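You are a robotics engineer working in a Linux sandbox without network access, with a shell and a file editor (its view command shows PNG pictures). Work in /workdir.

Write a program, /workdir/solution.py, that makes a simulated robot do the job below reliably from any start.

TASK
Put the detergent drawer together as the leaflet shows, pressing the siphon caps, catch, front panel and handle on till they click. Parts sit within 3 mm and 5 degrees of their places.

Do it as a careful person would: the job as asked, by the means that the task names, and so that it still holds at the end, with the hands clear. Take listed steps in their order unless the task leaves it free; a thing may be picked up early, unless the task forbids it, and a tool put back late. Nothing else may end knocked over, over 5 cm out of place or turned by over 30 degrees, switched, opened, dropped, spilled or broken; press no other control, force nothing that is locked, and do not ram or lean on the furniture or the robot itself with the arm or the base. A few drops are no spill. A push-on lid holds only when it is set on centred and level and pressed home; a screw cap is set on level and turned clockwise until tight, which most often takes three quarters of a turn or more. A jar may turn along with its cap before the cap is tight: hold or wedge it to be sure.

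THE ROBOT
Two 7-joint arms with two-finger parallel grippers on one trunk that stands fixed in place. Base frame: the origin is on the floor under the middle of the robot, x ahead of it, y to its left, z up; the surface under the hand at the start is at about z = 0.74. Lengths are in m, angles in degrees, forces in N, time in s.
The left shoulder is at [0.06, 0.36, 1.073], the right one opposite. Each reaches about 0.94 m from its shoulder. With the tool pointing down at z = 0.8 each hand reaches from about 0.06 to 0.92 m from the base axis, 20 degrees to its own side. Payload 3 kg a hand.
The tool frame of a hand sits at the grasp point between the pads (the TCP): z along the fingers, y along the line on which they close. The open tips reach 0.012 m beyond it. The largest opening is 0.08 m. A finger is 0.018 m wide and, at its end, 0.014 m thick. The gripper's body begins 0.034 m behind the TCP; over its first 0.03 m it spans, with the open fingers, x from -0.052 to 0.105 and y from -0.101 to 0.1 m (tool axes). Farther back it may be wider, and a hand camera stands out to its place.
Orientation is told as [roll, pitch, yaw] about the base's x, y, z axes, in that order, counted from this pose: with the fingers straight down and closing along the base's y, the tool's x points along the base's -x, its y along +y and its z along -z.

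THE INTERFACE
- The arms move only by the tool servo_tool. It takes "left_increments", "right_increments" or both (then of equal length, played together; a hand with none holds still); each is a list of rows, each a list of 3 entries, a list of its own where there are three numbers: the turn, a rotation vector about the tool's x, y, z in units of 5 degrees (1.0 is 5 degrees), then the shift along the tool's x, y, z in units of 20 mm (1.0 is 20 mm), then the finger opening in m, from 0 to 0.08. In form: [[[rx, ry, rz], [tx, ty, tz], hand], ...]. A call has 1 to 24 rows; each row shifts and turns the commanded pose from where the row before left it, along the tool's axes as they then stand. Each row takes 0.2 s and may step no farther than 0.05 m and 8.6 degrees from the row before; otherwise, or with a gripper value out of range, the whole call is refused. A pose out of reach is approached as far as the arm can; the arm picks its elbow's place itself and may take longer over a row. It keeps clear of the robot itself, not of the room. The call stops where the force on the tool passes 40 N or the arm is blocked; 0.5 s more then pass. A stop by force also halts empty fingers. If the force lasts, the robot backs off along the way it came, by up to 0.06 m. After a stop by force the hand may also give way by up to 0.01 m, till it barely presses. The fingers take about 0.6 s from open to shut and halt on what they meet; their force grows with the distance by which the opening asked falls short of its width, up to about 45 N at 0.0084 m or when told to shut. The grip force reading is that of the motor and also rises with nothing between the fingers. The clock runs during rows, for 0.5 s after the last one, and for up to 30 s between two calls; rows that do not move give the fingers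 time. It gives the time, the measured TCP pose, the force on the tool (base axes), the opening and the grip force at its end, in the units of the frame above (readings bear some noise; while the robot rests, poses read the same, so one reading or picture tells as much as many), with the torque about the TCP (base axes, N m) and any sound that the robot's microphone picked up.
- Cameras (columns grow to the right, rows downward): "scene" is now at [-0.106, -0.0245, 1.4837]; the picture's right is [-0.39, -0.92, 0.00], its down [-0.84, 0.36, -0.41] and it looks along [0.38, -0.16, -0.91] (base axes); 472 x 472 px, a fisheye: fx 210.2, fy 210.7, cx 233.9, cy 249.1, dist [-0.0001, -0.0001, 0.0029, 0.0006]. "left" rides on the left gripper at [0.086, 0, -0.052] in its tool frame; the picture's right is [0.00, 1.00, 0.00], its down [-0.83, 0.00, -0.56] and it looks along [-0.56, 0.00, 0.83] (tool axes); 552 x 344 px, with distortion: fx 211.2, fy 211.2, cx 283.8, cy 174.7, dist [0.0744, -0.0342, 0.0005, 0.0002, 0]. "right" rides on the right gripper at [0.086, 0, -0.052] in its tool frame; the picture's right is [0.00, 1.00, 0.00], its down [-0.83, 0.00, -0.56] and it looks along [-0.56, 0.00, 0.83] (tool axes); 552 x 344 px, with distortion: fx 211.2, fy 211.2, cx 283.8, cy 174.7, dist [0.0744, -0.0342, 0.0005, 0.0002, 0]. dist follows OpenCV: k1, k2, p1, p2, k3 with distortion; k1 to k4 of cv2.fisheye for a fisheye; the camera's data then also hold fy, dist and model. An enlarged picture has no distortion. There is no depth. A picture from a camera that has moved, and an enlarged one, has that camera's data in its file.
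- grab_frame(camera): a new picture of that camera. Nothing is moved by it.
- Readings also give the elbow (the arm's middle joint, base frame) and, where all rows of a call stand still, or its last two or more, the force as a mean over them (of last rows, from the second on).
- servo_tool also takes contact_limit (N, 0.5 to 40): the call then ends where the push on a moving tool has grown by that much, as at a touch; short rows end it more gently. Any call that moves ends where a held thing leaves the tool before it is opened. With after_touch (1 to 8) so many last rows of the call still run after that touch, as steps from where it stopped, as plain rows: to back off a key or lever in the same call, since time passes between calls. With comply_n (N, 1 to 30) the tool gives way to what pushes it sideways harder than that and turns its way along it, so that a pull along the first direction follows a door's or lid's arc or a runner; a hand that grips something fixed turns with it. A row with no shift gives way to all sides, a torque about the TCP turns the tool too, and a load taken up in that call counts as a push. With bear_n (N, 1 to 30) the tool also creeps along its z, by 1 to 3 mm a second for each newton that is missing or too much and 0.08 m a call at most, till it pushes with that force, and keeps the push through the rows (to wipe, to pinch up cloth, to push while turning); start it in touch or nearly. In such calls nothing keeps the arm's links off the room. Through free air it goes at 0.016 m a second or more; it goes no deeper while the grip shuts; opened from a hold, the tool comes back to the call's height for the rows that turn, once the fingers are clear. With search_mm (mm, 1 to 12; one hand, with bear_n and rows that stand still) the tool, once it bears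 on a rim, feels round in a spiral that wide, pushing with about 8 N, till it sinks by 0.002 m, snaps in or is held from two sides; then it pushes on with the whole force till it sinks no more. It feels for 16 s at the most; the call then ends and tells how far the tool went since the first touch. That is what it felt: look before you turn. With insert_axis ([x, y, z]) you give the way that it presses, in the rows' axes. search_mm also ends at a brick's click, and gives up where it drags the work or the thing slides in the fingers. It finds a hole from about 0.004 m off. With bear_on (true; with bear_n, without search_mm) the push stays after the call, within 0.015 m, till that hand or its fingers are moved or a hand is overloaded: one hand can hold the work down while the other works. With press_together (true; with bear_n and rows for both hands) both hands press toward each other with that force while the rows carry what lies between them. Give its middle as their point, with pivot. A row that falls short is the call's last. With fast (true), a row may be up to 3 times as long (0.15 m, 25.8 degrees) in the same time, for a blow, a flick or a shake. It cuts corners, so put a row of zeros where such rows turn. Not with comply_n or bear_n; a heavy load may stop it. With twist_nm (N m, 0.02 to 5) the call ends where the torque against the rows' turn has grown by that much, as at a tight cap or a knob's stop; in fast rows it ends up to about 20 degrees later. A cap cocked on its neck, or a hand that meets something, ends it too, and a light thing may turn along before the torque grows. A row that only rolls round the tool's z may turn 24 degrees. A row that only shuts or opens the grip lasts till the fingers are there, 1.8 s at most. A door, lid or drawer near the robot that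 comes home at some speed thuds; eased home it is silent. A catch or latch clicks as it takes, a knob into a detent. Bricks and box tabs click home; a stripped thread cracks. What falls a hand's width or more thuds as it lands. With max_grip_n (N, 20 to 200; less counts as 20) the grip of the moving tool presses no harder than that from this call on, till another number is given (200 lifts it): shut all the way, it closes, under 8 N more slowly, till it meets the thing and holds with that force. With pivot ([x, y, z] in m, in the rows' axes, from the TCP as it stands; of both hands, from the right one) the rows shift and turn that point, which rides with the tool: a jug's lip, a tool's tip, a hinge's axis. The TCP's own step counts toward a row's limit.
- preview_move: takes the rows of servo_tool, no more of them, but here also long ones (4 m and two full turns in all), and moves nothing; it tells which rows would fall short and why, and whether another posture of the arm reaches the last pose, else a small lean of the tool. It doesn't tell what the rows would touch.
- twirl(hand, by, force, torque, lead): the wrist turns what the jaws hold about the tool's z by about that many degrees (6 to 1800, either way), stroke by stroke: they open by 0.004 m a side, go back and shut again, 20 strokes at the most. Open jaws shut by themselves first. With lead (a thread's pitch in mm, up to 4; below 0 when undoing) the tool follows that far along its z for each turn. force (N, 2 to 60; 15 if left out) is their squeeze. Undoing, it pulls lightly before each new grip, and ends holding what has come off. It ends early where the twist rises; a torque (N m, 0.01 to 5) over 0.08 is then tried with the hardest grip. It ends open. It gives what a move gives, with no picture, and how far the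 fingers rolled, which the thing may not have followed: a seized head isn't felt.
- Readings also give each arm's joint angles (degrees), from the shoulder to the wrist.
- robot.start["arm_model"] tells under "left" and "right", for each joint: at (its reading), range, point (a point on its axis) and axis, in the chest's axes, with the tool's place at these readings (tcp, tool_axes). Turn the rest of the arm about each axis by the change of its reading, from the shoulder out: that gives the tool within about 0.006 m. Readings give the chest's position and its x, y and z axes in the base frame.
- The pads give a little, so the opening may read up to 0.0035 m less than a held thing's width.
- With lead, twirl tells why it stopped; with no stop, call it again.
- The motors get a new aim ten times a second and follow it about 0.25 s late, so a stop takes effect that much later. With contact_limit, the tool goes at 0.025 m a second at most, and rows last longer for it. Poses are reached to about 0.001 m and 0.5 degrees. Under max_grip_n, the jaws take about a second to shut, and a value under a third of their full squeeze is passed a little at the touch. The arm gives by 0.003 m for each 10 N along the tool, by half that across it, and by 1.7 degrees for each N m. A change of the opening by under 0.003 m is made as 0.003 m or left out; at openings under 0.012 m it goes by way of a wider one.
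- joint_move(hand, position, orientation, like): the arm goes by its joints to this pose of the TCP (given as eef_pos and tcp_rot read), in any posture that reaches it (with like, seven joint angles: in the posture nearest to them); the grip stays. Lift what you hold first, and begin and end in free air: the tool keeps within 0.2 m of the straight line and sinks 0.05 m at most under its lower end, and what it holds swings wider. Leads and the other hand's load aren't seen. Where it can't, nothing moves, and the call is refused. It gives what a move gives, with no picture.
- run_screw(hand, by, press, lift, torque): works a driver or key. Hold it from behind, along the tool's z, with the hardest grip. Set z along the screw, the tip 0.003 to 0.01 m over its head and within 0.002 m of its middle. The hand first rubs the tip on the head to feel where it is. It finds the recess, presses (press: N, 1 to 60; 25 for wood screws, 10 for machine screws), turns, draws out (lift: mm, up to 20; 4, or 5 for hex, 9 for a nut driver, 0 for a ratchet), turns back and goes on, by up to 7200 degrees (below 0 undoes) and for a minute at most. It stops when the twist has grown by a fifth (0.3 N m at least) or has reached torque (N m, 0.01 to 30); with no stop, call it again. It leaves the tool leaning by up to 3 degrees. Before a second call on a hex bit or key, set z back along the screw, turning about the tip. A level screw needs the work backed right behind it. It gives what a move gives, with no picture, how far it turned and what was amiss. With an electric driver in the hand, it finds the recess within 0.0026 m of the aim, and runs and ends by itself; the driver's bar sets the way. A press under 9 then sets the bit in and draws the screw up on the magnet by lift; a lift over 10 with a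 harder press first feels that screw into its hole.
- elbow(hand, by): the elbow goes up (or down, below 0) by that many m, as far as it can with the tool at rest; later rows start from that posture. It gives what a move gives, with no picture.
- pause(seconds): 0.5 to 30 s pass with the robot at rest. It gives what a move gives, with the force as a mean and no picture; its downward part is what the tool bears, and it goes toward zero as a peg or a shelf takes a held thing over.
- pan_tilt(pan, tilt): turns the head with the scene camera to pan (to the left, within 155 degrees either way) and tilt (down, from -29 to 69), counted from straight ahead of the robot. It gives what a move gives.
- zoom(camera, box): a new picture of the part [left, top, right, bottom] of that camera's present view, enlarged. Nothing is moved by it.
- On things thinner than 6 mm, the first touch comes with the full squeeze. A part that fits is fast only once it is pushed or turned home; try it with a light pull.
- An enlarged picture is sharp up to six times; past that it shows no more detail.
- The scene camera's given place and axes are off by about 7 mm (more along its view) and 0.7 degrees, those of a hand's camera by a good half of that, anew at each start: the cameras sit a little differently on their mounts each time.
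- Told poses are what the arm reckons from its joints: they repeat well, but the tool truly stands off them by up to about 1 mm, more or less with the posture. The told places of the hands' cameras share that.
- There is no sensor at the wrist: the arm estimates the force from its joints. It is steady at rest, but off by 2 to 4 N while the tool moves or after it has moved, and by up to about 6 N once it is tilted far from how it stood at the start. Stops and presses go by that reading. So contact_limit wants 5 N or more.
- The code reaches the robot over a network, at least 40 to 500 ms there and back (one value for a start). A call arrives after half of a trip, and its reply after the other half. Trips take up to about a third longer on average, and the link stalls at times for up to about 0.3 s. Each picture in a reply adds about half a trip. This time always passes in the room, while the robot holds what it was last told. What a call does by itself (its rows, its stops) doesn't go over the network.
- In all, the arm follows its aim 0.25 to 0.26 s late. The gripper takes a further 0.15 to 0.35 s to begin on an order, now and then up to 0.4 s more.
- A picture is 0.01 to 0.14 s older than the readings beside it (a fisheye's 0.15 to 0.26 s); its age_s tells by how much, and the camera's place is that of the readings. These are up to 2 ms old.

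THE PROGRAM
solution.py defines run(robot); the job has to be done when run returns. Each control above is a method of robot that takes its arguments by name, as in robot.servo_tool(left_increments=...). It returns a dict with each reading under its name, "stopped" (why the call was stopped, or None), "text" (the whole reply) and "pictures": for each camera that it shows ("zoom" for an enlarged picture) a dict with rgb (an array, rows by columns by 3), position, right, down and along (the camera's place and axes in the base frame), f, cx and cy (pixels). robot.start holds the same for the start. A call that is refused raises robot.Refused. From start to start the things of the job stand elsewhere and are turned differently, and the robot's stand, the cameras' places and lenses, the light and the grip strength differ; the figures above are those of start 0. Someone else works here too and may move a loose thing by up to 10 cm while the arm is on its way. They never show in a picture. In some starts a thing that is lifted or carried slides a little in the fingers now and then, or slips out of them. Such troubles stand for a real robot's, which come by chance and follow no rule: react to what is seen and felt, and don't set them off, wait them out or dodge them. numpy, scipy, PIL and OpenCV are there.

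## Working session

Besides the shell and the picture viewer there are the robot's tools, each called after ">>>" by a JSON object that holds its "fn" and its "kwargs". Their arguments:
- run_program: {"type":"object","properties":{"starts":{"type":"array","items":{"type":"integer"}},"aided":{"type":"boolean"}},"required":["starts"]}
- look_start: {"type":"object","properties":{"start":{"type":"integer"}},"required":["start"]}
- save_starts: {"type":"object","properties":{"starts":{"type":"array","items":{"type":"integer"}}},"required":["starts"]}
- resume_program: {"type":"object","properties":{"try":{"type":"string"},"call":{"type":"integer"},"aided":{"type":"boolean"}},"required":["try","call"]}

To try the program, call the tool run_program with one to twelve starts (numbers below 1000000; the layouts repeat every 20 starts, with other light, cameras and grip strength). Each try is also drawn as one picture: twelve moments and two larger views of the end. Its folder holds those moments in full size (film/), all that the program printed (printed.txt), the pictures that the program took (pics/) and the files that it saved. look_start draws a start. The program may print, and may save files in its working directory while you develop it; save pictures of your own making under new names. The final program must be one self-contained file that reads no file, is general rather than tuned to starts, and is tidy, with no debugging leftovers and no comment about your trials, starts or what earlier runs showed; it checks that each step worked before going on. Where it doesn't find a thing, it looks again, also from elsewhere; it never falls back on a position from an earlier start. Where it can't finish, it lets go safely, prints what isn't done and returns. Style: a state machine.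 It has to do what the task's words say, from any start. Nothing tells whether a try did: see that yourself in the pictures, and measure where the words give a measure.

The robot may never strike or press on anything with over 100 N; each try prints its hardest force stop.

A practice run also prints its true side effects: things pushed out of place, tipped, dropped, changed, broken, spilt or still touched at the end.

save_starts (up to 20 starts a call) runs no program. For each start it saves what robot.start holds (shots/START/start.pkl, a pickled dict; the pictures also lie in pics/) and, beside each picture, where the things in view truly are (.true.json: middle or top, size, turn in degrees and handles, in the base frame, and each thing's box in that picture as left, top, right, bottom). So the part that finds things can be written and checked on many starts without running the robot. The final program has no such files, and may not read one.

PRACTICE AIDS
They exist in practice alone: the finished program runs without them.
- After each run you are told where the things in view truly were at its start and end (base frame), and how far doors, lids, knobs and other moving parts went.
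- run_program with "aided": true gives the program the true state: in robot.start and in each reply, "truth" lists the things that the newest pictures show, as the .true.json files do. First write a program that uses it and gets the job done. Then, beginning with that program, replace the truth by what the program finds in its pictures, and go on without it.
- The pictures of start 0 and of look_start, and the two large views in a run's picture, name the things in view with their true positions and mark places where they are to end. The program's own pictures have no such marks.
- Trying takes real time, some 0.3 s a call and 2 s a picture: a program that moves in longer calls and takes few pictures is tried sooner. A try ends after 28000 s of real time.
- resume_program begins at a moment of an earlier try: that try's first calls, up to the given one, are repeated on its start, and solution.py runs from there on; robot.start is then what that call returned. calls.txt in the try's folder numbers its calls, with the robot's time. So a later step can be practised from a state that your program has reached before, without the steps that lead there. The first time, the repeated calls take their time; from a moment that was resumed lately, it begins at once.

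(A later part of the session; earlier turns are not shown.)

View /tmp/a.png

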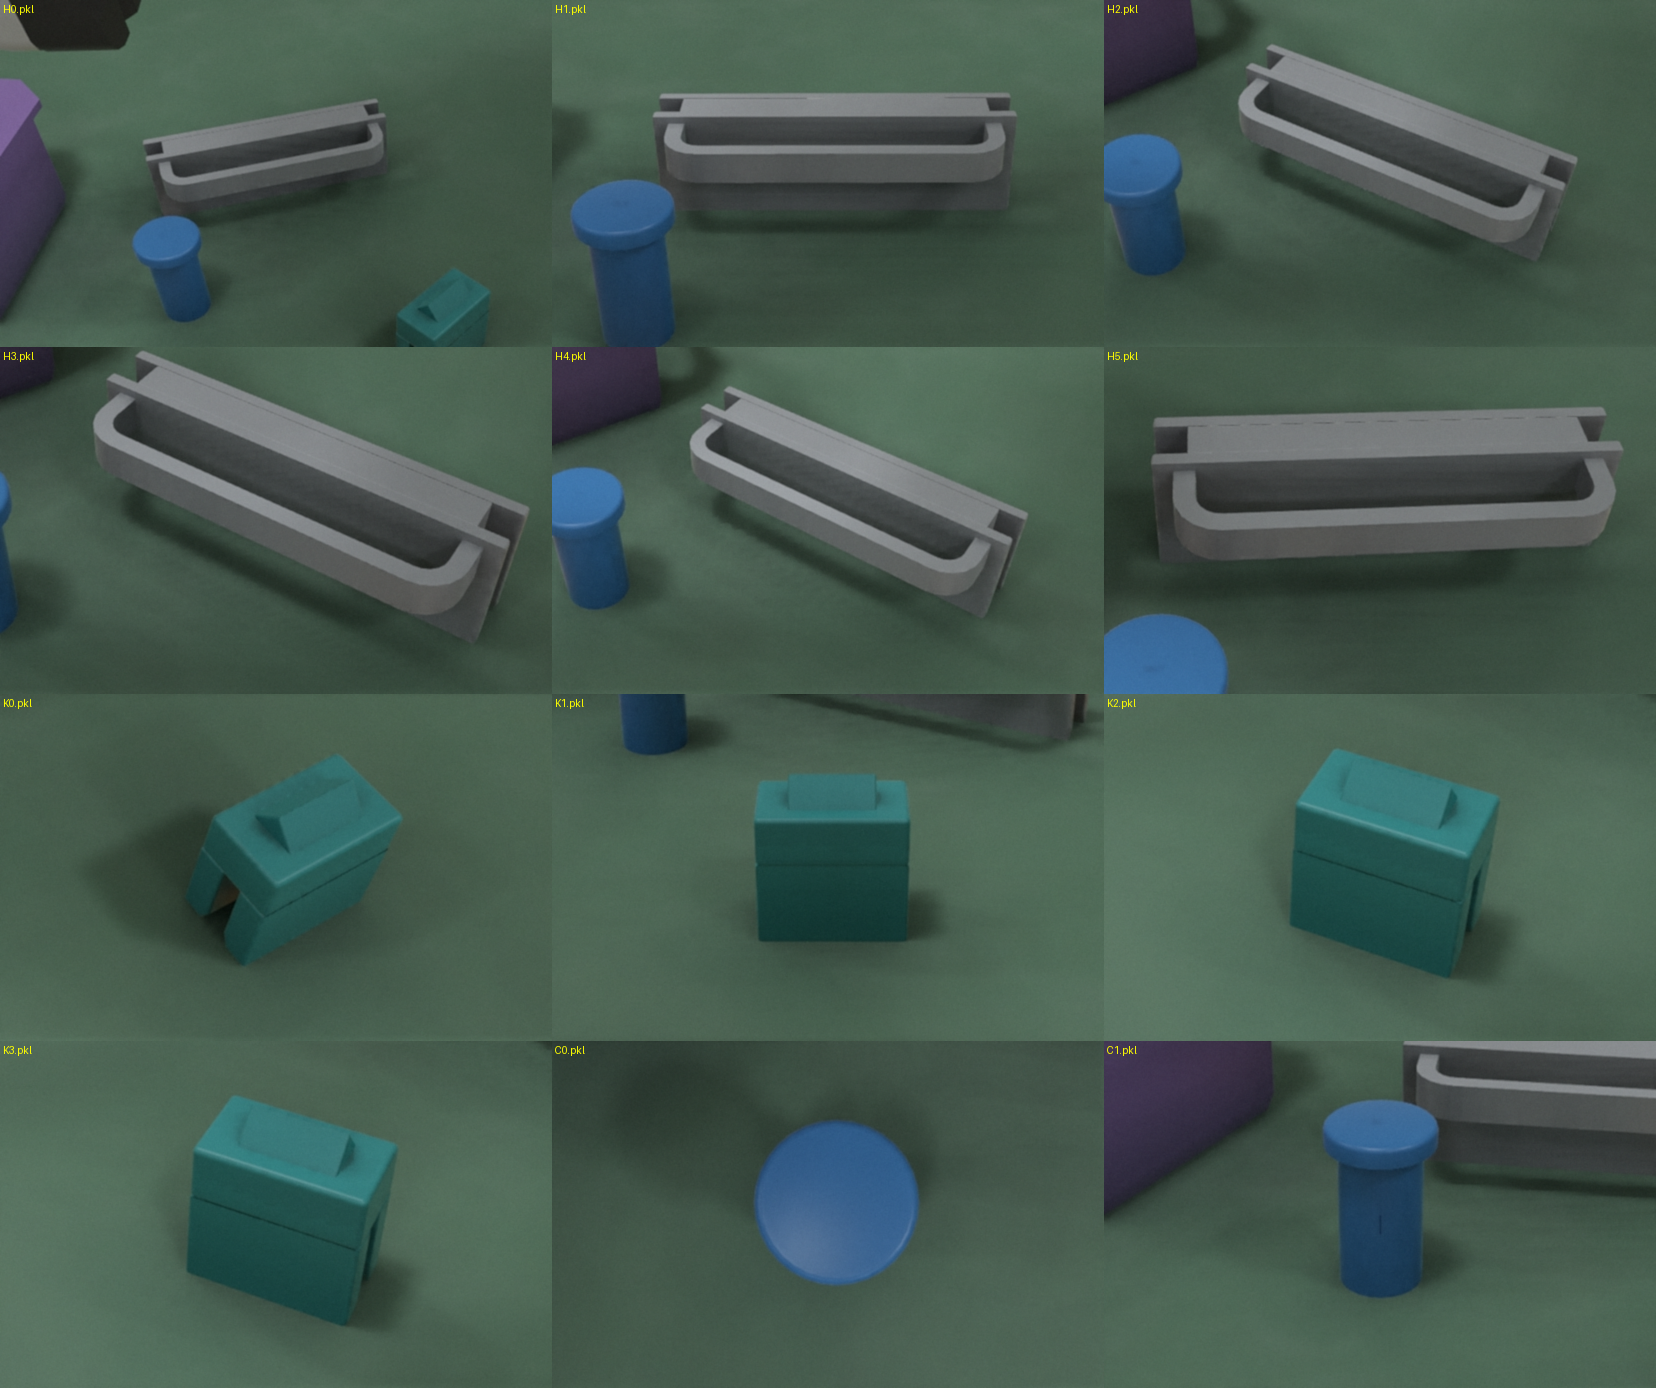

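View /tmp/b.png

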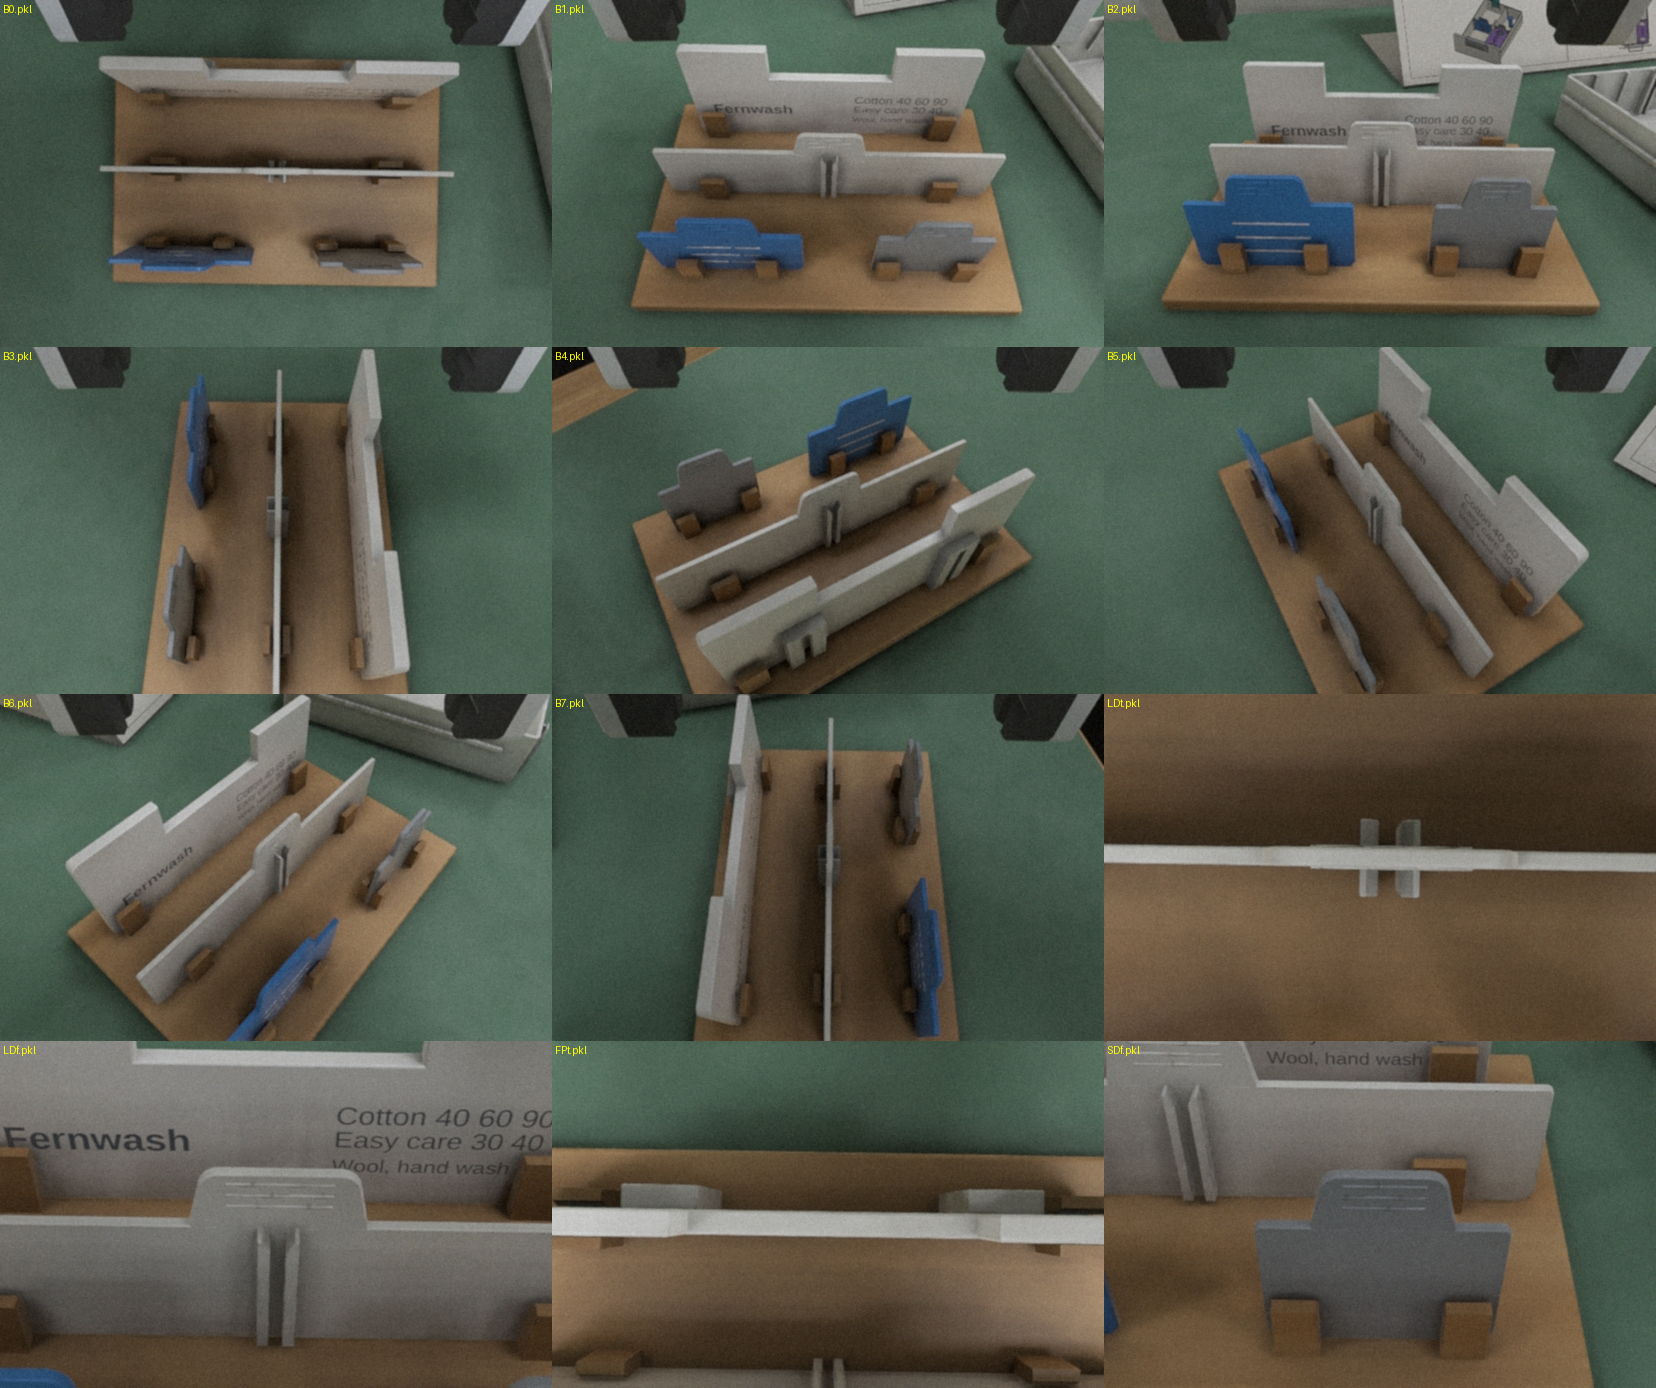

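View /tmp/c.png

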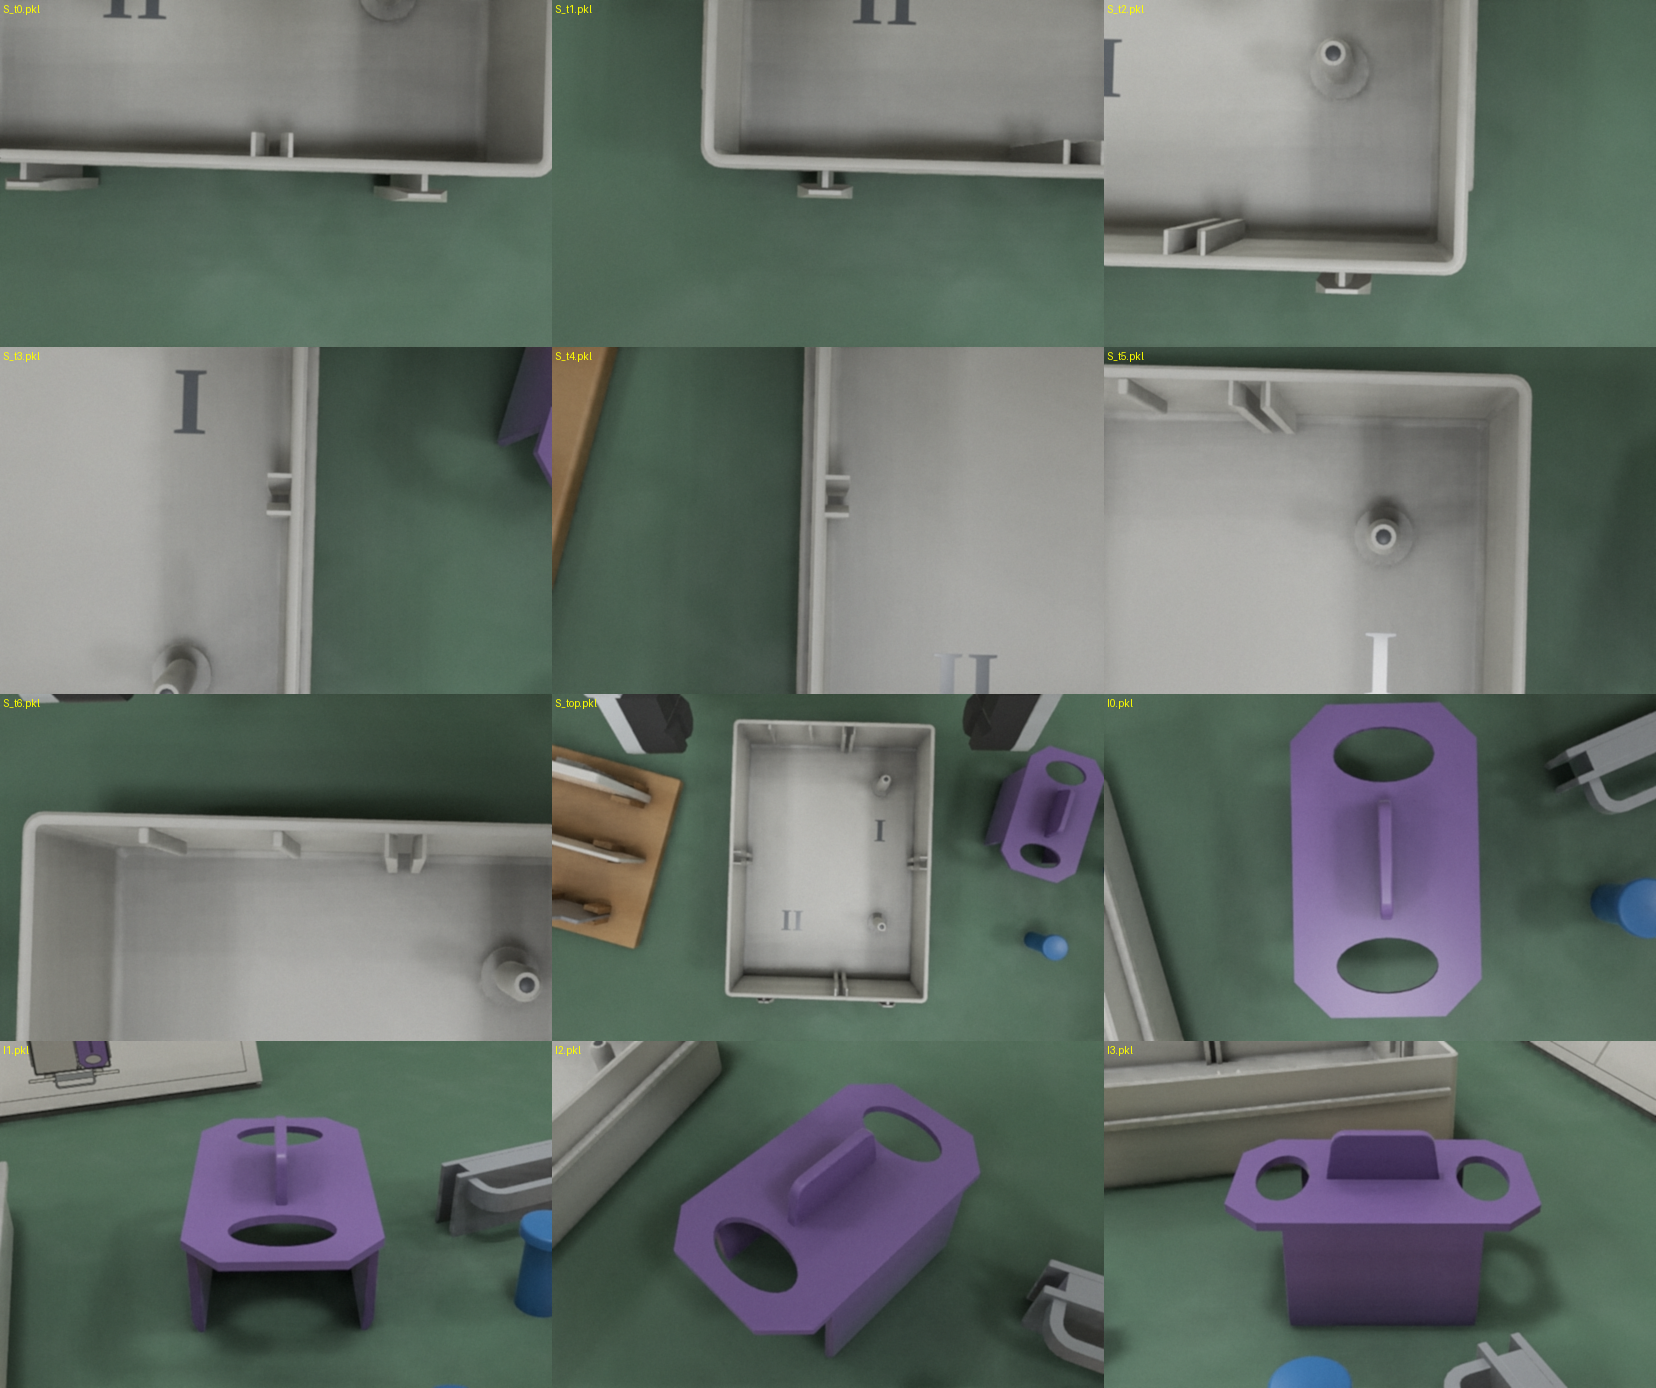

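```bash
cd /workdir/runs/005_start1; python3 - <<'EOF'
import pickle,glob,os,numpy as np
fs=sorted(glob.glob('*.pkl'),key=os.path.getmtime)
for f in fs:
    pic,st,tr=pickle.load(open(f,'rb'))
    h='left' if f[0] in 'BLF' or f.startswith('SD') else 'right'
    if f.startswith('S_t'): continue
    print(f[:-4].ljust(8),st[h+'_eef_pos'],st[h+'_tcp_rot'],st[h+'_joint angles'],st.get(h+" joints allow a turn about the tool's z of"))
EOF
```

```text
S_y70    [0.5412, -0.0591, 0.9287] [0.2, 15.1, 70.2] [14.5, 21.1, 21.4, 111.7, -18.0, 62.6, -24.4] [150.0, -210.0]
S_y-70   [0.5423, -0.0351, 0.9287] [0.4, 15.2, -70.2] [21.6, 15.5, 9.8, 122.1, 18.9, 40.8, 87.1] [30.0, -340.0]
S_front  [0.3561, -0.0433, 0.8672] [0.1, -25.1, 0.2] [39.3, 3.3, 5.2, 152.2, -71.8, 18.4, 112.2] [0.0, -320.0]
I0       [0.6272, -0.2397, 0.8783] [0.0, 33.9, -18.3] [24.6, 39.4, -21.4, 91.2, 25.6, 85.6, 12.4] [120.0, -270.0]
I1       [0.4684, -0.189, 0.8931] [0.3, -24.8, -18.2] [57.3, -0.5, -37.8, 153.1, -65.2, 16.5, 99.2] [20.0, -300.0]
I2       [0.564, -0.2388, 0.8835] [-0.1, 0.3, 27.2] [39.2, 13.8, -25.1, 133.5, 10.0, 34.6, -20.7] [170.0, -200.0]
I3       [0.5485, -0.3445, 0.893] [-0.7, -25.2, 72.5] [13.8, 7.3, -15.5, 140.7, 49.9, 34.7, -116.2] [230.0, -90.0]
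I4       [0.5861, -0.2332, 0.8856] [0.3, 10.3, 71.5] [35.4, 18.4, -20.2, 124.5, -2.9, 44.3, -53.4] [210.0, -160.0]
I5       [0.6229, -0.1212, 0.9024] [-0.2, -20.3, -108.2] [72.9, 46.2, -55.6, 99.3, 23.3, 67.7, 118.8] [20.0, -360.0]
C0       [0.5828, -0.2999, 0.8449] [0.2, 34.3, 13.1] [44.0, 43.5, -42.0, 101.6, 21.6, 81.1, -21.6] [160.0, -210.0]
C1       [0.4374, -0.3336, 0.8675] [-0.4, -25.0, 13.3] [98.0, -13.1, -87.3, 170.5, 36.7, -19.0, -43.0] [190.0, -210.0]
K0       [0.4643, -0.3184, 0.9063] [0.3, -8.5, 4.9] [155.6, -15.1, -144.7, 127.4, 163.2, -32.8, -162.1] [280.0, -50.0]
K1       [0.4117, -0.4481, 0.8673] [0.0, -25.3, 34.3] [81.8, -33.5, -97.0, 144.6, 138.7, -19.3, -197.6] [340.0, -40.0]
K2       [0.4546, -0.4263, 0.8582] [-2.7, -12.2, 57.8] [110.2, -35.5, -112.7, 131.4, 135.9, -33.0, -209.2] [350.0, 0.0]
K3       [0.455, -0.426, 0.8566] [-3.2, -12.4, 58.3] [110.2, -35.4, -112.8, 131.7, 135.3, -32.3, -209.1] [350.0, 0.0]
K4       [0.4551, -0.4245, 0.8556] [-3.5, -11.7, 60.2] [111.1, -35.6, -112.9, 131.8, 134.3, -32.8, -209.3] [350.0, 0.0]
K5       [0.4452, -0.3281, 0.8746] [-0.8, -18.9, -40.2] [163.3, -16.4, -138.3, 141.2, 120.1, -32.8, -63.3] [180.0, -140.0]
H0       [0.4387, -0.3662, 0.904] [-2.0, -7.4, -14.9] [161.3, -11.3, -155.7, 131.7, 163.2, -32.7, -146.4] [260.0, -60.0]
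H1       [0.4782, -0.3579, 0.8723] [0.0, -24.9, 5.1] [162.2, -8.3, -153.3, 141.9, 139.2, -7.5, -137.8] [280.0, -90.0]
H2       [0.542, -0.3627, 0.8624] [-2.5, -9.4, 34.1] [159.6, -29.5, -156.2, 111.4, 164.6, -32.9, -201.9] [320.0, -10.0]
H3       [0.5444, -0.3679, 0.8617] [-2.2, -10.4, 37.3] [155.8, -30.4, -153.2, 111.0, 164.4, -32.6, -206.4] [320.0, -10.0]
H4       [0.5446, -0.3679, 0.8608] [-2.5, -10.1, 38.3] [156.0, -30.5, -153.1, 111.0, 163.6, -32.8, -206.5] [320.0, 0.0]
H5       [0.5552, -0.3302, 0.867] [-4.0, -14.1, -0.5] [164.1, -29.1, -148.7, 115.3, 138.1, -32.7, -134.0] [250.0, -70.0]
B0       [0.6177, 0.2092, 0.9472] [0.2, 33.9, -14.9] [9.4, 34.6, 7.3, 85.4, -3.3, 94.2, 2.5] [240.0, -130.0]
B1       [0.5209, 0.2359, 0.9388] [-0.3, 0.2, -15.1] [6.7, -0.2, 8.3, 140.5, 0.6, 39.9, -0.5] [200.0, -110.0]
B2       [0.4692, 0.2502, 0.9094] [0.0, -20.3, -15.0] [9.7, -6.5, 6.9, 164.0, 6.6, 2.1, -4.9] [260.0, -170.0]
B3       [0.5703, 0.1907, 0.9478] [0.3, 10.0, 75.2] [0.6, 8.3, 15.6, 128.3, 11.2, 44.4, 83.2] [340.0, -30.0]
B4       [0.6209, 0.1791, 0.9399] [-0.2, 0.0, 134.8] [84.8, 49.5, -77.0, 113.8, 54.6, 65.1, 118.7] [360.0, 0.0]
B5       [0.5349, 0.179, 0.9398] [-0.1, 0.0, 44.9] [100.8, 26.8, -80.8, 132.7, 36.4, 48.8, 40.1] [270.0, -90.0]
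B6       [0.5519, 0.2753, 0.94] [-0.2, 0.0, -65.0] [76.4, 7.6, -66.5, 136.1, 10.7, 41.6, -63.0] [150.0, -210.0]
B7       [0.5856, 0.251, 0.9479] [0.2, 10.3, -104.9] [72.2, 14.6, -58.9, 129.0, 3.2, 43.0, -93.0] [120.0, -250.0]
LDt      [0.6185, 0.2093, 0.88] [-0.2, 34.2, -15.0] [53.1, 54.0, -52.2, 85.4, 32.8, 95.3, -21.0] [210.0, -150.0]
LDf      [0.5336, 0.2331, 0.9071] [-0.2, -10.1, -15.0] [97.3, 21.6, -77.8, 143.0, 44.9, 29.0, -31.9] [200.0, -160.0]
FPt      [0.6752, 0.1944, 0.8885] [0.1, 34.1, -14.9] [41.8, 62.4, -47.8, 62.4, 33.9, 104.6, -16.5] [210.0, -140.0]
FPf      [0.5914, 0.2179, 0.9139] [0.1, -10.2, -14.9] [82.5, 27.3, -66.1, 131.4, 45.1, 34.3, -31.0] [200.0, -160.0]
SDt      [0.5492, 0.1694, 0.8799] [-0.2, 33.9, -15.1] [65.5, 45.8, -54.2, 101.1, 32.4, 89.1, -17.8] [210.0, -150.0]
SDf      [0.4661, 0.1916, 0.9072] [0.0, -9.9, -14.9] [126.6, 17.9, -97.3, 152.9, 39.0, 24.5, -19.4] [210.0, -160.0]
LFt      [0.582, 0.279, 0.8806] [0.4, 34.2, -14.9] [54.2, 45.6, -52.8, 100.6, 26.0, 86.7, -25.2] [200.0, -160.0]
LFf      [0.4971, 0.3026, 0.9093] [-0.3, -10.0, -15.0] [114.7, 13.9, -102.1, 152.9, 36.6, 24.1, -34.4] [190.0, -170.0]
```

```bash
cd /workdir; python3 - <<'EOF'
import pickle,json,numpy as np,cv2
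np.set_printoptions(precision=2,suppress=True,linewidth=200)
def proj(c,P):
    q=(np.atleast_2d(P)-c['position'])@np.array([c['right'],c['down'],c['along']]).T
    x=q[:,:2]/q[:,2:]; r2=(x**2).sum(1,keepdims=True); d=c['dist']
    return x*(1+d[0]*r2+d[1]*r2**2)*c['f']+[c['cx'],c['cy']]
acc={}
for s in range(20):
    st=pickle.load(open(f'shots/{s}/start.pkl','rb'))
    th=json.load(open(f'shots/{s}/pics/000_scene.true.json'))['things']
    for cam in('left','right'):
        c=st['pictures'][cam]; im=cv2.GaussianBlur(c['rgb'].astype(np.float32),(0,0),0.8)
        L=np.log(im+8); ch=np.dstack([L[...,0]-L[...,1],L[...,2]-L[...,1]])
        m=(ch[...,0]<-0.12)&(ch[...,1]<-0.0)
        tab=np.median(ch[m],0); acc.setdefault('table',[]).append([*tab,np.median(L[...,1][m])])
        for t in th:
            P=np.array(t['centre'])
            if t['name']=='softener insert': P=P+[0,0,0.016]
            if t['name']=='slotted holder': a=np.radians(t['yaw']); P=P+[0.07*np.sin(a),-0.07*np.cos(a),-0.007]
            if t['name'] in('liquid flap','short divider'): P=P+[0,0,0.02]
            u,v=np.round(proj(c,P)[0]).astype(int)
            if 100<u<450 and 5<v<220: acc.setdefault(t['name'],[]).append([*(ch[v,u]-tab),L[v,u,1]-np.median(L[...,1][m])])
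for k,v in acc.items():
    v=np.array(v); print(k.ljust(16),len(v),np.median(v,0),np.percentile(v,10,0),np.percentile(v,90,0))
print()
for s in range(20):
    th=json.load(open(f'shots/{s}/pics/000_scene.true.json'))['things']
    print(s,' '.join('%s %.2f/%.2f'%(t['name'].split()[-1][:5],np.hypot(t['centre'][0]-.06,t['centre'][1]-.36),np.hypot(t['centre'][0]-.06,t['centre'][1]+.36)) for t in th if t['name'] in('drawer shell','softener insert','pull handle','front panel','siphon cap')))
EOF
```

```text
table            40 [-0.22 -0.19  4.83] [-0.25 -0.23  4.66] [-0.18 -0.16  4.98]
drawer shell     25 [0.23 0.15 0.46] [0.22 0.14 0.4 ] [0.24 0.16 0.49]
long divider     18 [ 0.27  0.1  -0.06] [ 0.26  0.08 -0.3 ] [0.28 0.12 0.06]
short divider    17 [ 0.23  0.15 -0.01] [ 0.22  0.1  -0.11] [0.29 0.16 0.09]
liquid flap      20 [-0.13  0.48 -0.25] [-0.32  0.29 -0.32] [ 0.14  0.54 -0.09]
front panel      16 [0.25 0.13 0.27] [0.24 0.11 0.11] [0.28 0.15 0.35]
slotted holder   17 [ 0.43 -0.15  0.04] [ 0.41 -0.16 -0.02] [ 0.45 -0.12  0.15]
siphon cap       39 [-0.27  0.49 -0.15] [-0.32  0.45 -0.31] [-0.13  0.52  0.07]
stop catch       20 [-0.49  0.16 -0.08] [-0.58  0.13 -0.27] [-0.38  0.17  0.06]
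softener insert  12 [ 0.45  0.62 -0.45] [ 0.43  0.57 -0.6 ] [ 0.47  0.65 -0.24]
pull handle      19 [ 0.19  0.17 -0.01] [ 0.15  0.1  -0.59] [0.21 0.19 0.2 ]

0 shell 0.72/0.65 inser 0.89/0.68 cap 0.69/0.44 cap 0.74/0.48 panel 0.53/0.80 handl 1.05/0.72
1 shell 0.63/0.58 inser 0.79/0.54 cap 0.82/0.48 cap 0.73/0.44 panel 0.60/0.81 handl 0.89/0.53
2 shell 0.66/0.67 inser 0.44/0.69 cap 0.75/0.59 panel 0.67/0.93 handl 0.88/0.62
3 shell 0.73/0.65 inser 0.93/0.66 cap 0.76/0.54 cap 0.81/0.50 panel 0.62/0.83 handl 0.86/0.57
4 shell 0.71/0.63 inser 0.98/0.74 cap 0.87/0.59 cap 0.90/0.65 panel 0.74/0.89 handl 1.02/0.61
5 shell 0.69/0.51 inser 0.90/0.55 cap 0.84/0.44 cap 0.90/0.44 panel 0.59/0.73 handl 1.04/0.58
6 shell 0.74/0.59 inser 0.88/0.56 cap 0.79/0.48 cap 0.92/0.47 panel 0.68/0.86 handl 1.06/0.64
7 shell 0.72/0.68 inser 1.05/0.78 cap 0.58/0.54 cap 0.77/0.49 panel 0.69/0.95 handl 0.92/0.67
8 shell 0.87/0.63 inser 0.63/0.53 cap 0.77/0.50 cap 0.75/0.45 panel 0.65/0.80 handl 0.99/0.58
9 shell 0.77/0.66 inser 0.96/0.71 cap 0.82/0.51 cap 0.93/0.56 panel 0.78/0.90 handl 1.07/0.68
10 shell 0.76/0.70 inser 0.91/0.68 cap 0.84/0.56 cap 0.83/0.49 panel 0.62/0.86 handl 1.02/0.66
11 shell 0.82/0.73 inser 0.93/0.69 cap 0.77/0.47 cap 0.74/0.52 panel 0.77/0.91 handl 1.05/0.70
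12 shell 0.63/0.62 inser 0.82/0.61 cap 0.64/0.41 cap 0.77/0.51 panel 0.65/0.91 handl 1.02/0.70
13 shell 0.64/0.58 inser 0.53/0.43 cap 0.77/0.54 cap 0.84/0.47 panel 0.48/0.75 handl 0.87/0.54
14 shell 0.89/0.82 inser 1.00/0.60 cap 0.65/0.67 cap 0.75/0.58 panel 0.66/0.95 handl 0.95/0.67
15 shell 0.57/0.64 inser 0.79/0.60 cap 0.61/0.51 cap 0.68/0.58 panel 0.52/0.88 handl 0.85/0.71
16 shell 0.71/0.73 inser 0.89/0.75 cap 0.81/0.60 cap 0.79/0.56 panel 0.63/0.88 handl 0.99/0.73
17 shell 0.72/0.68 inser 0.87/0.89 cap 0.80/0.62 cap 0.74/0.47 panel 0.64/0.90 handl 0.93/0.70
18 shell 0.75/0.77 inser 0.94/0.84 cap 0.84/0.74 cap 0.77/0.54 panel 0.73/0.98 handl 1.07/0.84
19 shell 0.62/0.61 inser 0.89/0.72 cap 0.78/0.55 cap 0.71/0.52 panel 0.68/0.91 handl 0.95/0.56
```

```bash
mkdir -p /workdir/src && cd /workdir && cat > src/00_head.py <<'EOF'
"""Assembles the detergent drawer with two arms, guided by the hand cameras.

Every part is modelled as a union of convex pieces. Parts are found by colour and outline, and
measured by fitting the model's edges to enlarged pictures; the same fit calibrates the cameras.
A state machine then takes the leaflet's steps in order and checks each before going on.
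Lengths are in m (models in mm), angles in degrees unless a name says otherwise.
"""
import itertools
from dataclasses import dataclass, field

import cv2
import numpy as np
from scipy.spatial import ConvexHull
from scipy.spatial.transform import Rotation

MM = 0.001
HANDS = ("left", "right")
TABLE = 0.74
EOF
cat > src/10_geometry.py <<'EOF'


# ---------------------------------------------------------------- poses and shapes

def shift(x=0.0, y=0.0, z=0.0):
    pose = np.eye(4)
    pose[:3, 3] = x, y, z
    return pose


def turn(axis, degrees):
    pose = np.eye(4)
    i, j = {"x": (1, 2), "y": (2, 0), "z": (0, 1)}[axis]
    cos, sin = np.cos(np.radians(degrees)), np.sin(np.radians(degrees))
    pose[i, i], pose[i, j], pose[j, i], pose[j, j] = cos, -sin, sin, cos
    return pose


def twist(step):
    """The pose made by a shift (m) and a rotation vector (radians)."""
    pose = shift(*step[:3])
    pose[:3, :3] = cv2.Rodrigues(np.array(step[3:6], float))[0]
    return pose


def untwist(pose):
    return np.r_[pose[:3, 3], Rotation.from_matrix(pose[:3, :3]).as_rotvec()]


def inv(pose):
    back = np.eye(4)
    back[:3, :3] = pose[:3, :3].T
    back[:3, 3] = -pose[:3, :3].T @ pose[:3, 3]
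    return back


def apply(pose, points):
    return np.asarray(points) @ pose[:3, :3].T + pose[:3, 3]


def gap(a, b):
    """Distance and angle between two poses."""
    cos = (np.trace(a[:3, :3].T @ b[:3, :3]) - 1) / 2
    return np.linalg.norm(a[:3, 3] - b[:3, 3]), np.degrees(np.arccos(np.clip(cos, -1, 1)))


def heading(pose):
    return np.degrees(np.arctan2(pose[1, 0], pose[0, 0]))


def on_table(x, y, yaw):
    return shift(x, y, TABLE) @ turn("z", yaw)


def unit(vectors):
    return vectors / (np.linalg.norm(vectors, axis=-1, keepdims=True) + 1e-12)


def box(x, y, z):
    return np.array(list(itertools.product(x, y, z)), float)


def prism(outline, axis, ends):
    """An outline in the two other axes, drawn out along the given one."""
    return np.array([np.insert(np.array(p, float), "xyz".index(axis), e) for p in outline for e in ends])


def mirrored(half):
    return list(half) + [(-a, b) for a, b in half]


def round_piece(rings, x=0.0, y=0.0, sides=20):
    """An upright body of revolution through the given (radius, height) rings."""
    angles = np.arange(sides) * 2 * np.pi / sides
    return np.array([(x + r * np.cos(a), y + r * np.sin(a), z) for r, z in rings for a in angles])


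def both(piece, axis):
    """A piece and its mirror image."""
    return [piece, piece * np.where(np.arange(3) == "xyz".index(axis), -1, 1)]


class Shape:
    """A union of convex pieces (corners in mm), with sample points along its outer edges."""

    def __init__(self, pieces, colour=None, step=2.0, unsure=()):
        self.colour = colour
        self.pieces = [np.asarray(p) * MM for p in list(pieces) + list(unsure)]
        hulls = [ConvexHull(p) for p in self.pieces]
        planes = [np.unique(h.equations.round(7), axis=0) for h in hulls]
        self.planes = np.vstack(planes)
        self.first = np.cumsum([0] + [len(p) for p in planes[:-1]])
        self.corners = np.vstack(self.pieces)
        self.low, self.high = self.corners.min(0), self.corners.max(0)
        self.middle = (self.low + self.high) / 2
        self.radius = np.linalg.norm(self.corners - self.middle, axis=1).max()
        self.step = step * MM
        edges = np.vstack([self._edge_samples(h) for h in hulls[:len(pieces)]])
        self.outline = edges[:, :3]
        point, _, one, two = np.split(edges, 4, axis=1)
        outer = np.ones(len(edges), bool)
        for a, b in ((one, two), (two, one)):
            inward = unit(a * (a * b).sum(1, keepdims=True) - b)
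            outer &= self.distance(point + (a + inward) * 0.1 * MM) > 0
            outer &= self.distance(point + (0.1 * b - 0.05 * a) * MM) > 0
        self.points, self.tangents, self.one, self.two = np.split(edges[outer], 4, axis=1)
        self.sharp = (self.one * self.two).sum(1) < 0.6

    def _edge_samples(self, hull):
        rows = []
        for i, (corners, neighbours) in enumerate(zip(hull.simplices, hull.neighbors)):
            for k, j in enumerate(neighbours):
                one, two = hull.equations[i, :3], hull.equations[j, :3]
                if j > i and one @ two < 0.9995:
                    a, b = hull.points[np.delete(corners, k)]
                    count = max(1, round(np.linalg.norm(b - a) / self.step))
                    rows += [np.r_[a + (b - a) * (n + 0.5) / count, unit(b - a), one, two] for n in range(count)]
        return np.array(rows)

    def distance(self, points):
        """A lower bound of each point's distance from the shape; below zero inside it."""
        heights = points @ self.planes[:, :3].T + self.planes[:, 3]
        return np.maximum.reduceat(heights, self.first, axis=1).min(1)

    def hides(self, points, eye, margin=-0.15 * MM):
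        """Whether the shape, grown by the margin, lies between the eye and each point."""
        hidden = np.zeros(len(points), bool)
        rays = unit(points - eye)
        toward = self.middle - eye
        near = np.linalg.norm(toward - rays * (rays @ toward)[:, None], axis=1) < self.radius + 2 * abs(margin)
        if near.any():
            planes = self.planes.astype(np.float32)
            here = points[near].astype(np.float32) @ planes[:, :3].T + (planes[:, 3] - np.float32(margin))
            slope = (planes[:, :3] @ eye + planes[:, 3] - margin).astype(np.float32) - here
            slope[np.abs(slope) < 1e-9] = 1e-9
            crossing = -here / slope
            enter = np.maximum.reduceat(np.where(slope < 0, crossing, 0), self.first, axis=1)
            leave = np.minimum.reduceat(np.where(slope > 0, crossing, 1), self.first, axis=1)
            hidden[near] = (np.maximum(enter, 0) < np.minimum(leave, 1)).any(1)
        return hidden
EOF
cat > dev/meas.py <<'EOF'
import pickle,numpy as np,cv2,sys
from scipy.optimize import least_squares
exec(open('/workdir/src/00_head.py').read()); exec(open('/workdir/src/10_geometry.py').read())
def load(f):
    pic,st,tr=pickle.load(open(f,'rb'))
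    T=np.eye(4); T[:3,:3]=np.array([pic['right'],pic['down'],pic['along']]).T; T[:3,3]=pic['position']
    U,_,V=np.linalg.svd(T[:3,:3]); T[:3,:3]=U@V
    return pic,T
def proj(pic,T,P,fs=0):
    q=apply(inv(T),P); return q[...,:2]/q[...,2:]*pic['f']*(1+fs)+[pic['cx'],pic['cy']]
def rect(f,M,O,axes,c,ur,vr,res=0.1,grid=5,gain=True):
    """rectify picture f on the plane axes (e.g. 'xy') at third coord c, in the frame O; mm"""
    pic,T=load(f); T=T@twist(M)
    u=np.arange(ur[0],ur[1],res); v=np.arange(vr[1],vr[0],-res); U,V=np.meshgrid(u,v)
    P=np.full(U.shape+(3,),float(c)); P[...,'xyz'.index(axes[0])]=U; P[...,'xyz'.index(axes[1])]=V
    uv=proj(pic,T,apply(O,P*MM),M[6] if len(M)>6 else 0).astype(np.float32)
    im=cv2.remap(pic['rgb'],uv[...,0],uv[...,1],cv2.INTER_CUBIC)
    if gain: im=np.clip(im*(235./np.percentile(im,99.5)),0,255).astype(np.uint8)
    o=im.copy()
    for a in range(int(np.ceil(ur[0]/grid))*grid,int(ur[1]),grid):
        x=int(round((a-ur[0])/res)); cv2.line(o,(x,0),(x,o.shape[0]),(255,0,0),1)
    for a in range(int(np.ceil(vr[0]/grid))*grid,int(vr[1]),grid):
        y=int(round((vr[1]-a)/res)); cv2.line(o,(0,y),(o.shape[1],y),(255,0,0),1)
    im=cv2.addWeighted(im,0.75,o,0.25,0)
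    for a in range(int(np.ceil(ur[0]/grid))*grid,int(ur[1]),grid):
        cv2.putText(im,str(a),(int((a-ur[0])/res)-6,im.shape[0]-3),0,0.35,(255,255,0),1)
    for a in range(int(np.ceil(vr[0]/grid))*grid,int(vr[1]),grid):
        cv2.putText(im,str(a),(1,int((vr[1]-a)/res)+3),0,0.35,(255,255,0),1)
    cv2.putText(im,f.split('/')[-1][:-4]+' %s@%g'%(axes,c),(25,12),0,0.45,(0,255,255),1)
    return im
def pack(ims,out,W=1500):
    rows=[[]];w=0
    for i in ims:
        if w+i.shape[1]>W and rows[-1]: rows.append([]);w=0
        rows[-1].append(i);w+=i.shape[1]+4
    H=sum(max(i.shape[0] for i in r)+4 for r in rows); W=max(sum(i.shape[1]+4 for i in r) for r in rows); M=np.zeros((H,W,3),np.uint8);y=0
    for r in rows:
        x=0
        for i in r: M[y:y+i.shape[0],x:x+i.shape[1]]=i;x+=i.shape[1]+4
        y+=max(i.shape[0] for i in r)+4
    cv2.imwrite(out,M[...,::-1])
EOF
cat > dev/cal0.py <<'EOF'
exec(open('/workdir/dev/meas.py').read())
# feature-free calibration from white/green and wood/green silhouettes
import glob
def edgefit(files,segsf,x0,prior,chan,iters=(45,25,12,6,4,3)):
    L=[load(f) for f in files]; x=np.array(x0,float)
    ims=[]
    for pic,T in L:
        l=np.log(cv2.GaussianBlur(pic['rgb'].astype(np.float32),(0,0),1.2)+8); ims.append(l)
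    for R in iters:
        obs=[]
        for k,((pic,T),l) in enumerate(zip(L,ims)):
            P,Tn,N,ok=segsf(x,(T@twist(x[:6]))[:3,3])
            C=T@twist(x[:6]); uv=proj(pic,C,P,x[6]); t=unit(proj(pic,C,P+Tn*1e-3,x[6])-uv); n=np.c_[t[:,1],-t[:,0]]
            n*=np.sign(((proj(pic,C,P+N*1e-3,x[6])-uv)*n).sum(1))[:,None]
            d=np.arange(-R-3,R+3.01,.5); g=(uv[:,None]+n[:,None]*d[None,:,None]).astype(np.float32)
            ok=ok&(g.min((1,2))>1)&(g[...,0].max(1)<550)&(g[...,1].max(1)<342)
            pr=cv2.remap(l,g[...,0],g[...,1],cv2.INTER_LINEAR)
            c=pr[...,0]-pr[...,1]; gc=-(c[:,4:]-c[:,:-4]); lum=pr[...,0]; gl=-(lum[:,4:]-lum[:,:-4])
            s=gc if R>7 else gl
            j=s[:,1:-1].argmax(1)+1; a=np.arange(len(j)); den=s[a,j-1]-2*s[a,j]+s[a,j+1]
            off=d[2:-2][j]+np.clip(0.25*(s[a,j-1]-s[a,j+1])/np.minimum(den,-1e-9),-.5,.5)
            ok&=gc[a,j]>0.04
            obs.append((ok,n,uv+n*off[:,None]))
        def res(x):
            r=[]
            for (pic,T),(ok,n,m) in zip(L,obs):
                C=T@twist(x[:6]); P=segsf(x,C[:3,3])[0]; r.append(((proj(pic,C,P,x[6])-m)*n).sum(1)[ok])
            return np.r_[np.concatenate(r),(x-x0)/prior*3]
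        o=least_squares(res,x,loss='soft_l1',f_scale=R/6,x_scale=prior); x=o.x
        r=res(x); print(R,len(r),np.median(abs(r)).round(2),(x*1000).round(2))
    return x
def rectsegs(x,eye,base,z,farz):
    O=base@twist([x[7],x[8],0,0,0,x[9]]); a,b=x[10],x[11]; P=[];Tn=[];N=[]
    for s in(-1,1):
        for u in np.linspace(-.9,.9,60):
            P+= [(s*a,u*b,z+x[12]),(u*a,s*b,z+x[12])]; Tn+=[(0,1,0),(1,0,0)]; N+=[(s,0,0),(0,s,0)]
    P=apply(O,np.array(P));Tn=np.array(Tn)@O[:3,:3].T;N=np.array(N)@O[:3,:3].T
    return P,Tn,N,((eye-P)*N).sum(1)<-0.004
np.set_printoptions(suppress=True,linewidth=200)
d='/workdir/runs/005_start1/'
S=on_table(0.546,-0.047,-92)@shift(0,0.0035,0)
fs=glob.glob(d+'S_*.pkl')+glob.glob('/workdir/runs/004_start1/S_y*.pkl')
xr=edgefit(fs,lambda x,e:rectsegs(x,e,S,0.05,0),[0]*10+[.08,.11,0],np.array([.004]*3+[.007]*3+[.01,.002,.002,.02,.002,.002,.0005]),0)
B=on_table(0.578,0.221,-105)
xl=edgefit(glob.glob(d+'B?.pkl'),lambda x,e:rectsegs(x,e,B,0.01,0),[0]*10+[.115,.08,0],np.array([.004]*3+[.007]*3+[.01,.002,.002,.02,.002,.002,.0005]),0,(20,12,6,4,3))
pickle.dump(dict(right=xr[:7],left=xl[:7],S=S@twist([xr[7],xr[8],0,0,0,xr[9]]),B=B@twist([xl[7],xl[8],0,0,0,xl[9]])),open('/workdir/dev/cal1.pkl','wb'))
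EOF
python3 dev/cal0.py
```

```text
45 1393 0.59 [ -1.15  -1.77  -4.35  -4.61  12.14  -0.77  19.22   0.58   0.59   7.99  82.11 111.57  -0.34]
25 1534 0.53 [ -1.08  -1.51  -2.58  -3.25  12.09  -1.23  12.9    0.46   0.67   9.36  81.97 111.44  -0.51]
12 1609 0.4 [ -0.96  -1.47  -0.73  -2.32  11.67  -0.79   9.46   0.42   0.7    9.19  81.64 111.12  -0.94]
6 1590 0.31 [ -0.52  -1.42  -1.75  -1.99  10.06   1.55   8.42   0.53   0.77   6.7   81.29 111.05  -0.6 ]
4 1592 0.29 [ -0.42  -1.37  -1.65  -1.69   9.67   2.02   7.95   0.56   0.76   6.24  81.19 111.07  -0.57]
3 1542 0.2 [ -0.02  -1.9    0.38  -3.25   8.1    4.58   5.82   0.63   0.72   3.38  80.4  110.45  -0.61]
20 1211 0.62 [  4.2    1.46  -1.09   8.24  -6.19  -7.55   1.3   -0.95   0.26  -7.14 114.84  80.34   0.35]
12 1050 0.43 [  3.7    0.77   0.58   6.31  -4.62  -5.73  -0.62  -1.07   0.05  -8.84 114.54  79.91  -0.29]
6 980 0.3 [  3.76   0.41   0.33   5.9   -4.97  -6.1   -3.69  -0.97  -0.17  -8.6  114.46  79.8   -0.51]
4 968 0.29 [  3.85   0.64   0.59   6.68  -5.19  -6.63  -7.14  -0.97  -0.17  -8.12 114.71  79.97  -0.49]
3 967 0.28 [  3.86   0.95   1.22   7.78  -5.2   -6.76 -10.29  -0.98  -0.19  -7.97 114.85  80.06  -0.59]
```

```bash
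cd /workdir && cat > /tmp/r.py <<'EOF'
exec(open('/workdir/dev/meas.py').read())
c=pickle.load(open('/workdir/dev/cal1.pkl','rb')); d='/workdir/runs/005_start1/'; S=c['S']; M=c['right']
ims=[rect(d+'S_t0.pkl',M,S,'xy',48,(0,32),(-120,-96),0.08,2*2),
rect(d+'S_t1.pkl',M,S,'xy',45,(-66,-34),(-122,-98),0.08,4),
rect(d+'S_t3.pkl',M,S,'xy',48,(64,92),(-12,12),0.08,4),
rect(d+'S_t6.pkl',M,S,'xy',48,(-84,28),(96,116),0.08,4),
rect(d+'S_t5.pkl',M,S,'xy',26,(32,64),(56,84),0.1,4),
rect(d+'S_t2.pkl',M,S,'xy',26,(32,64),(-72,-44),0.1,4),
rect(d+'S_front.pkl',M,S,'xz',-116.5,(-66,-34),(-2,54),0.15,4),
rect('/workdir/runs/004_start1/S_top4.pkl',M,S,'xz',71,(34,60),(0,36),0.1,4),
rect('/workdir/runs/004_start1/S_top5.pkl',M,S,'xz',102,(-66,26),(0,54),0.13,4),
rect(d+'I3.pkl',M,S,'yz',83,(-110,116),(0,54),0.3,10),
]
pack(ims,'/tmp/a.png')
EOF
python3 /tmp/r.py
```

```text
(no output)
```

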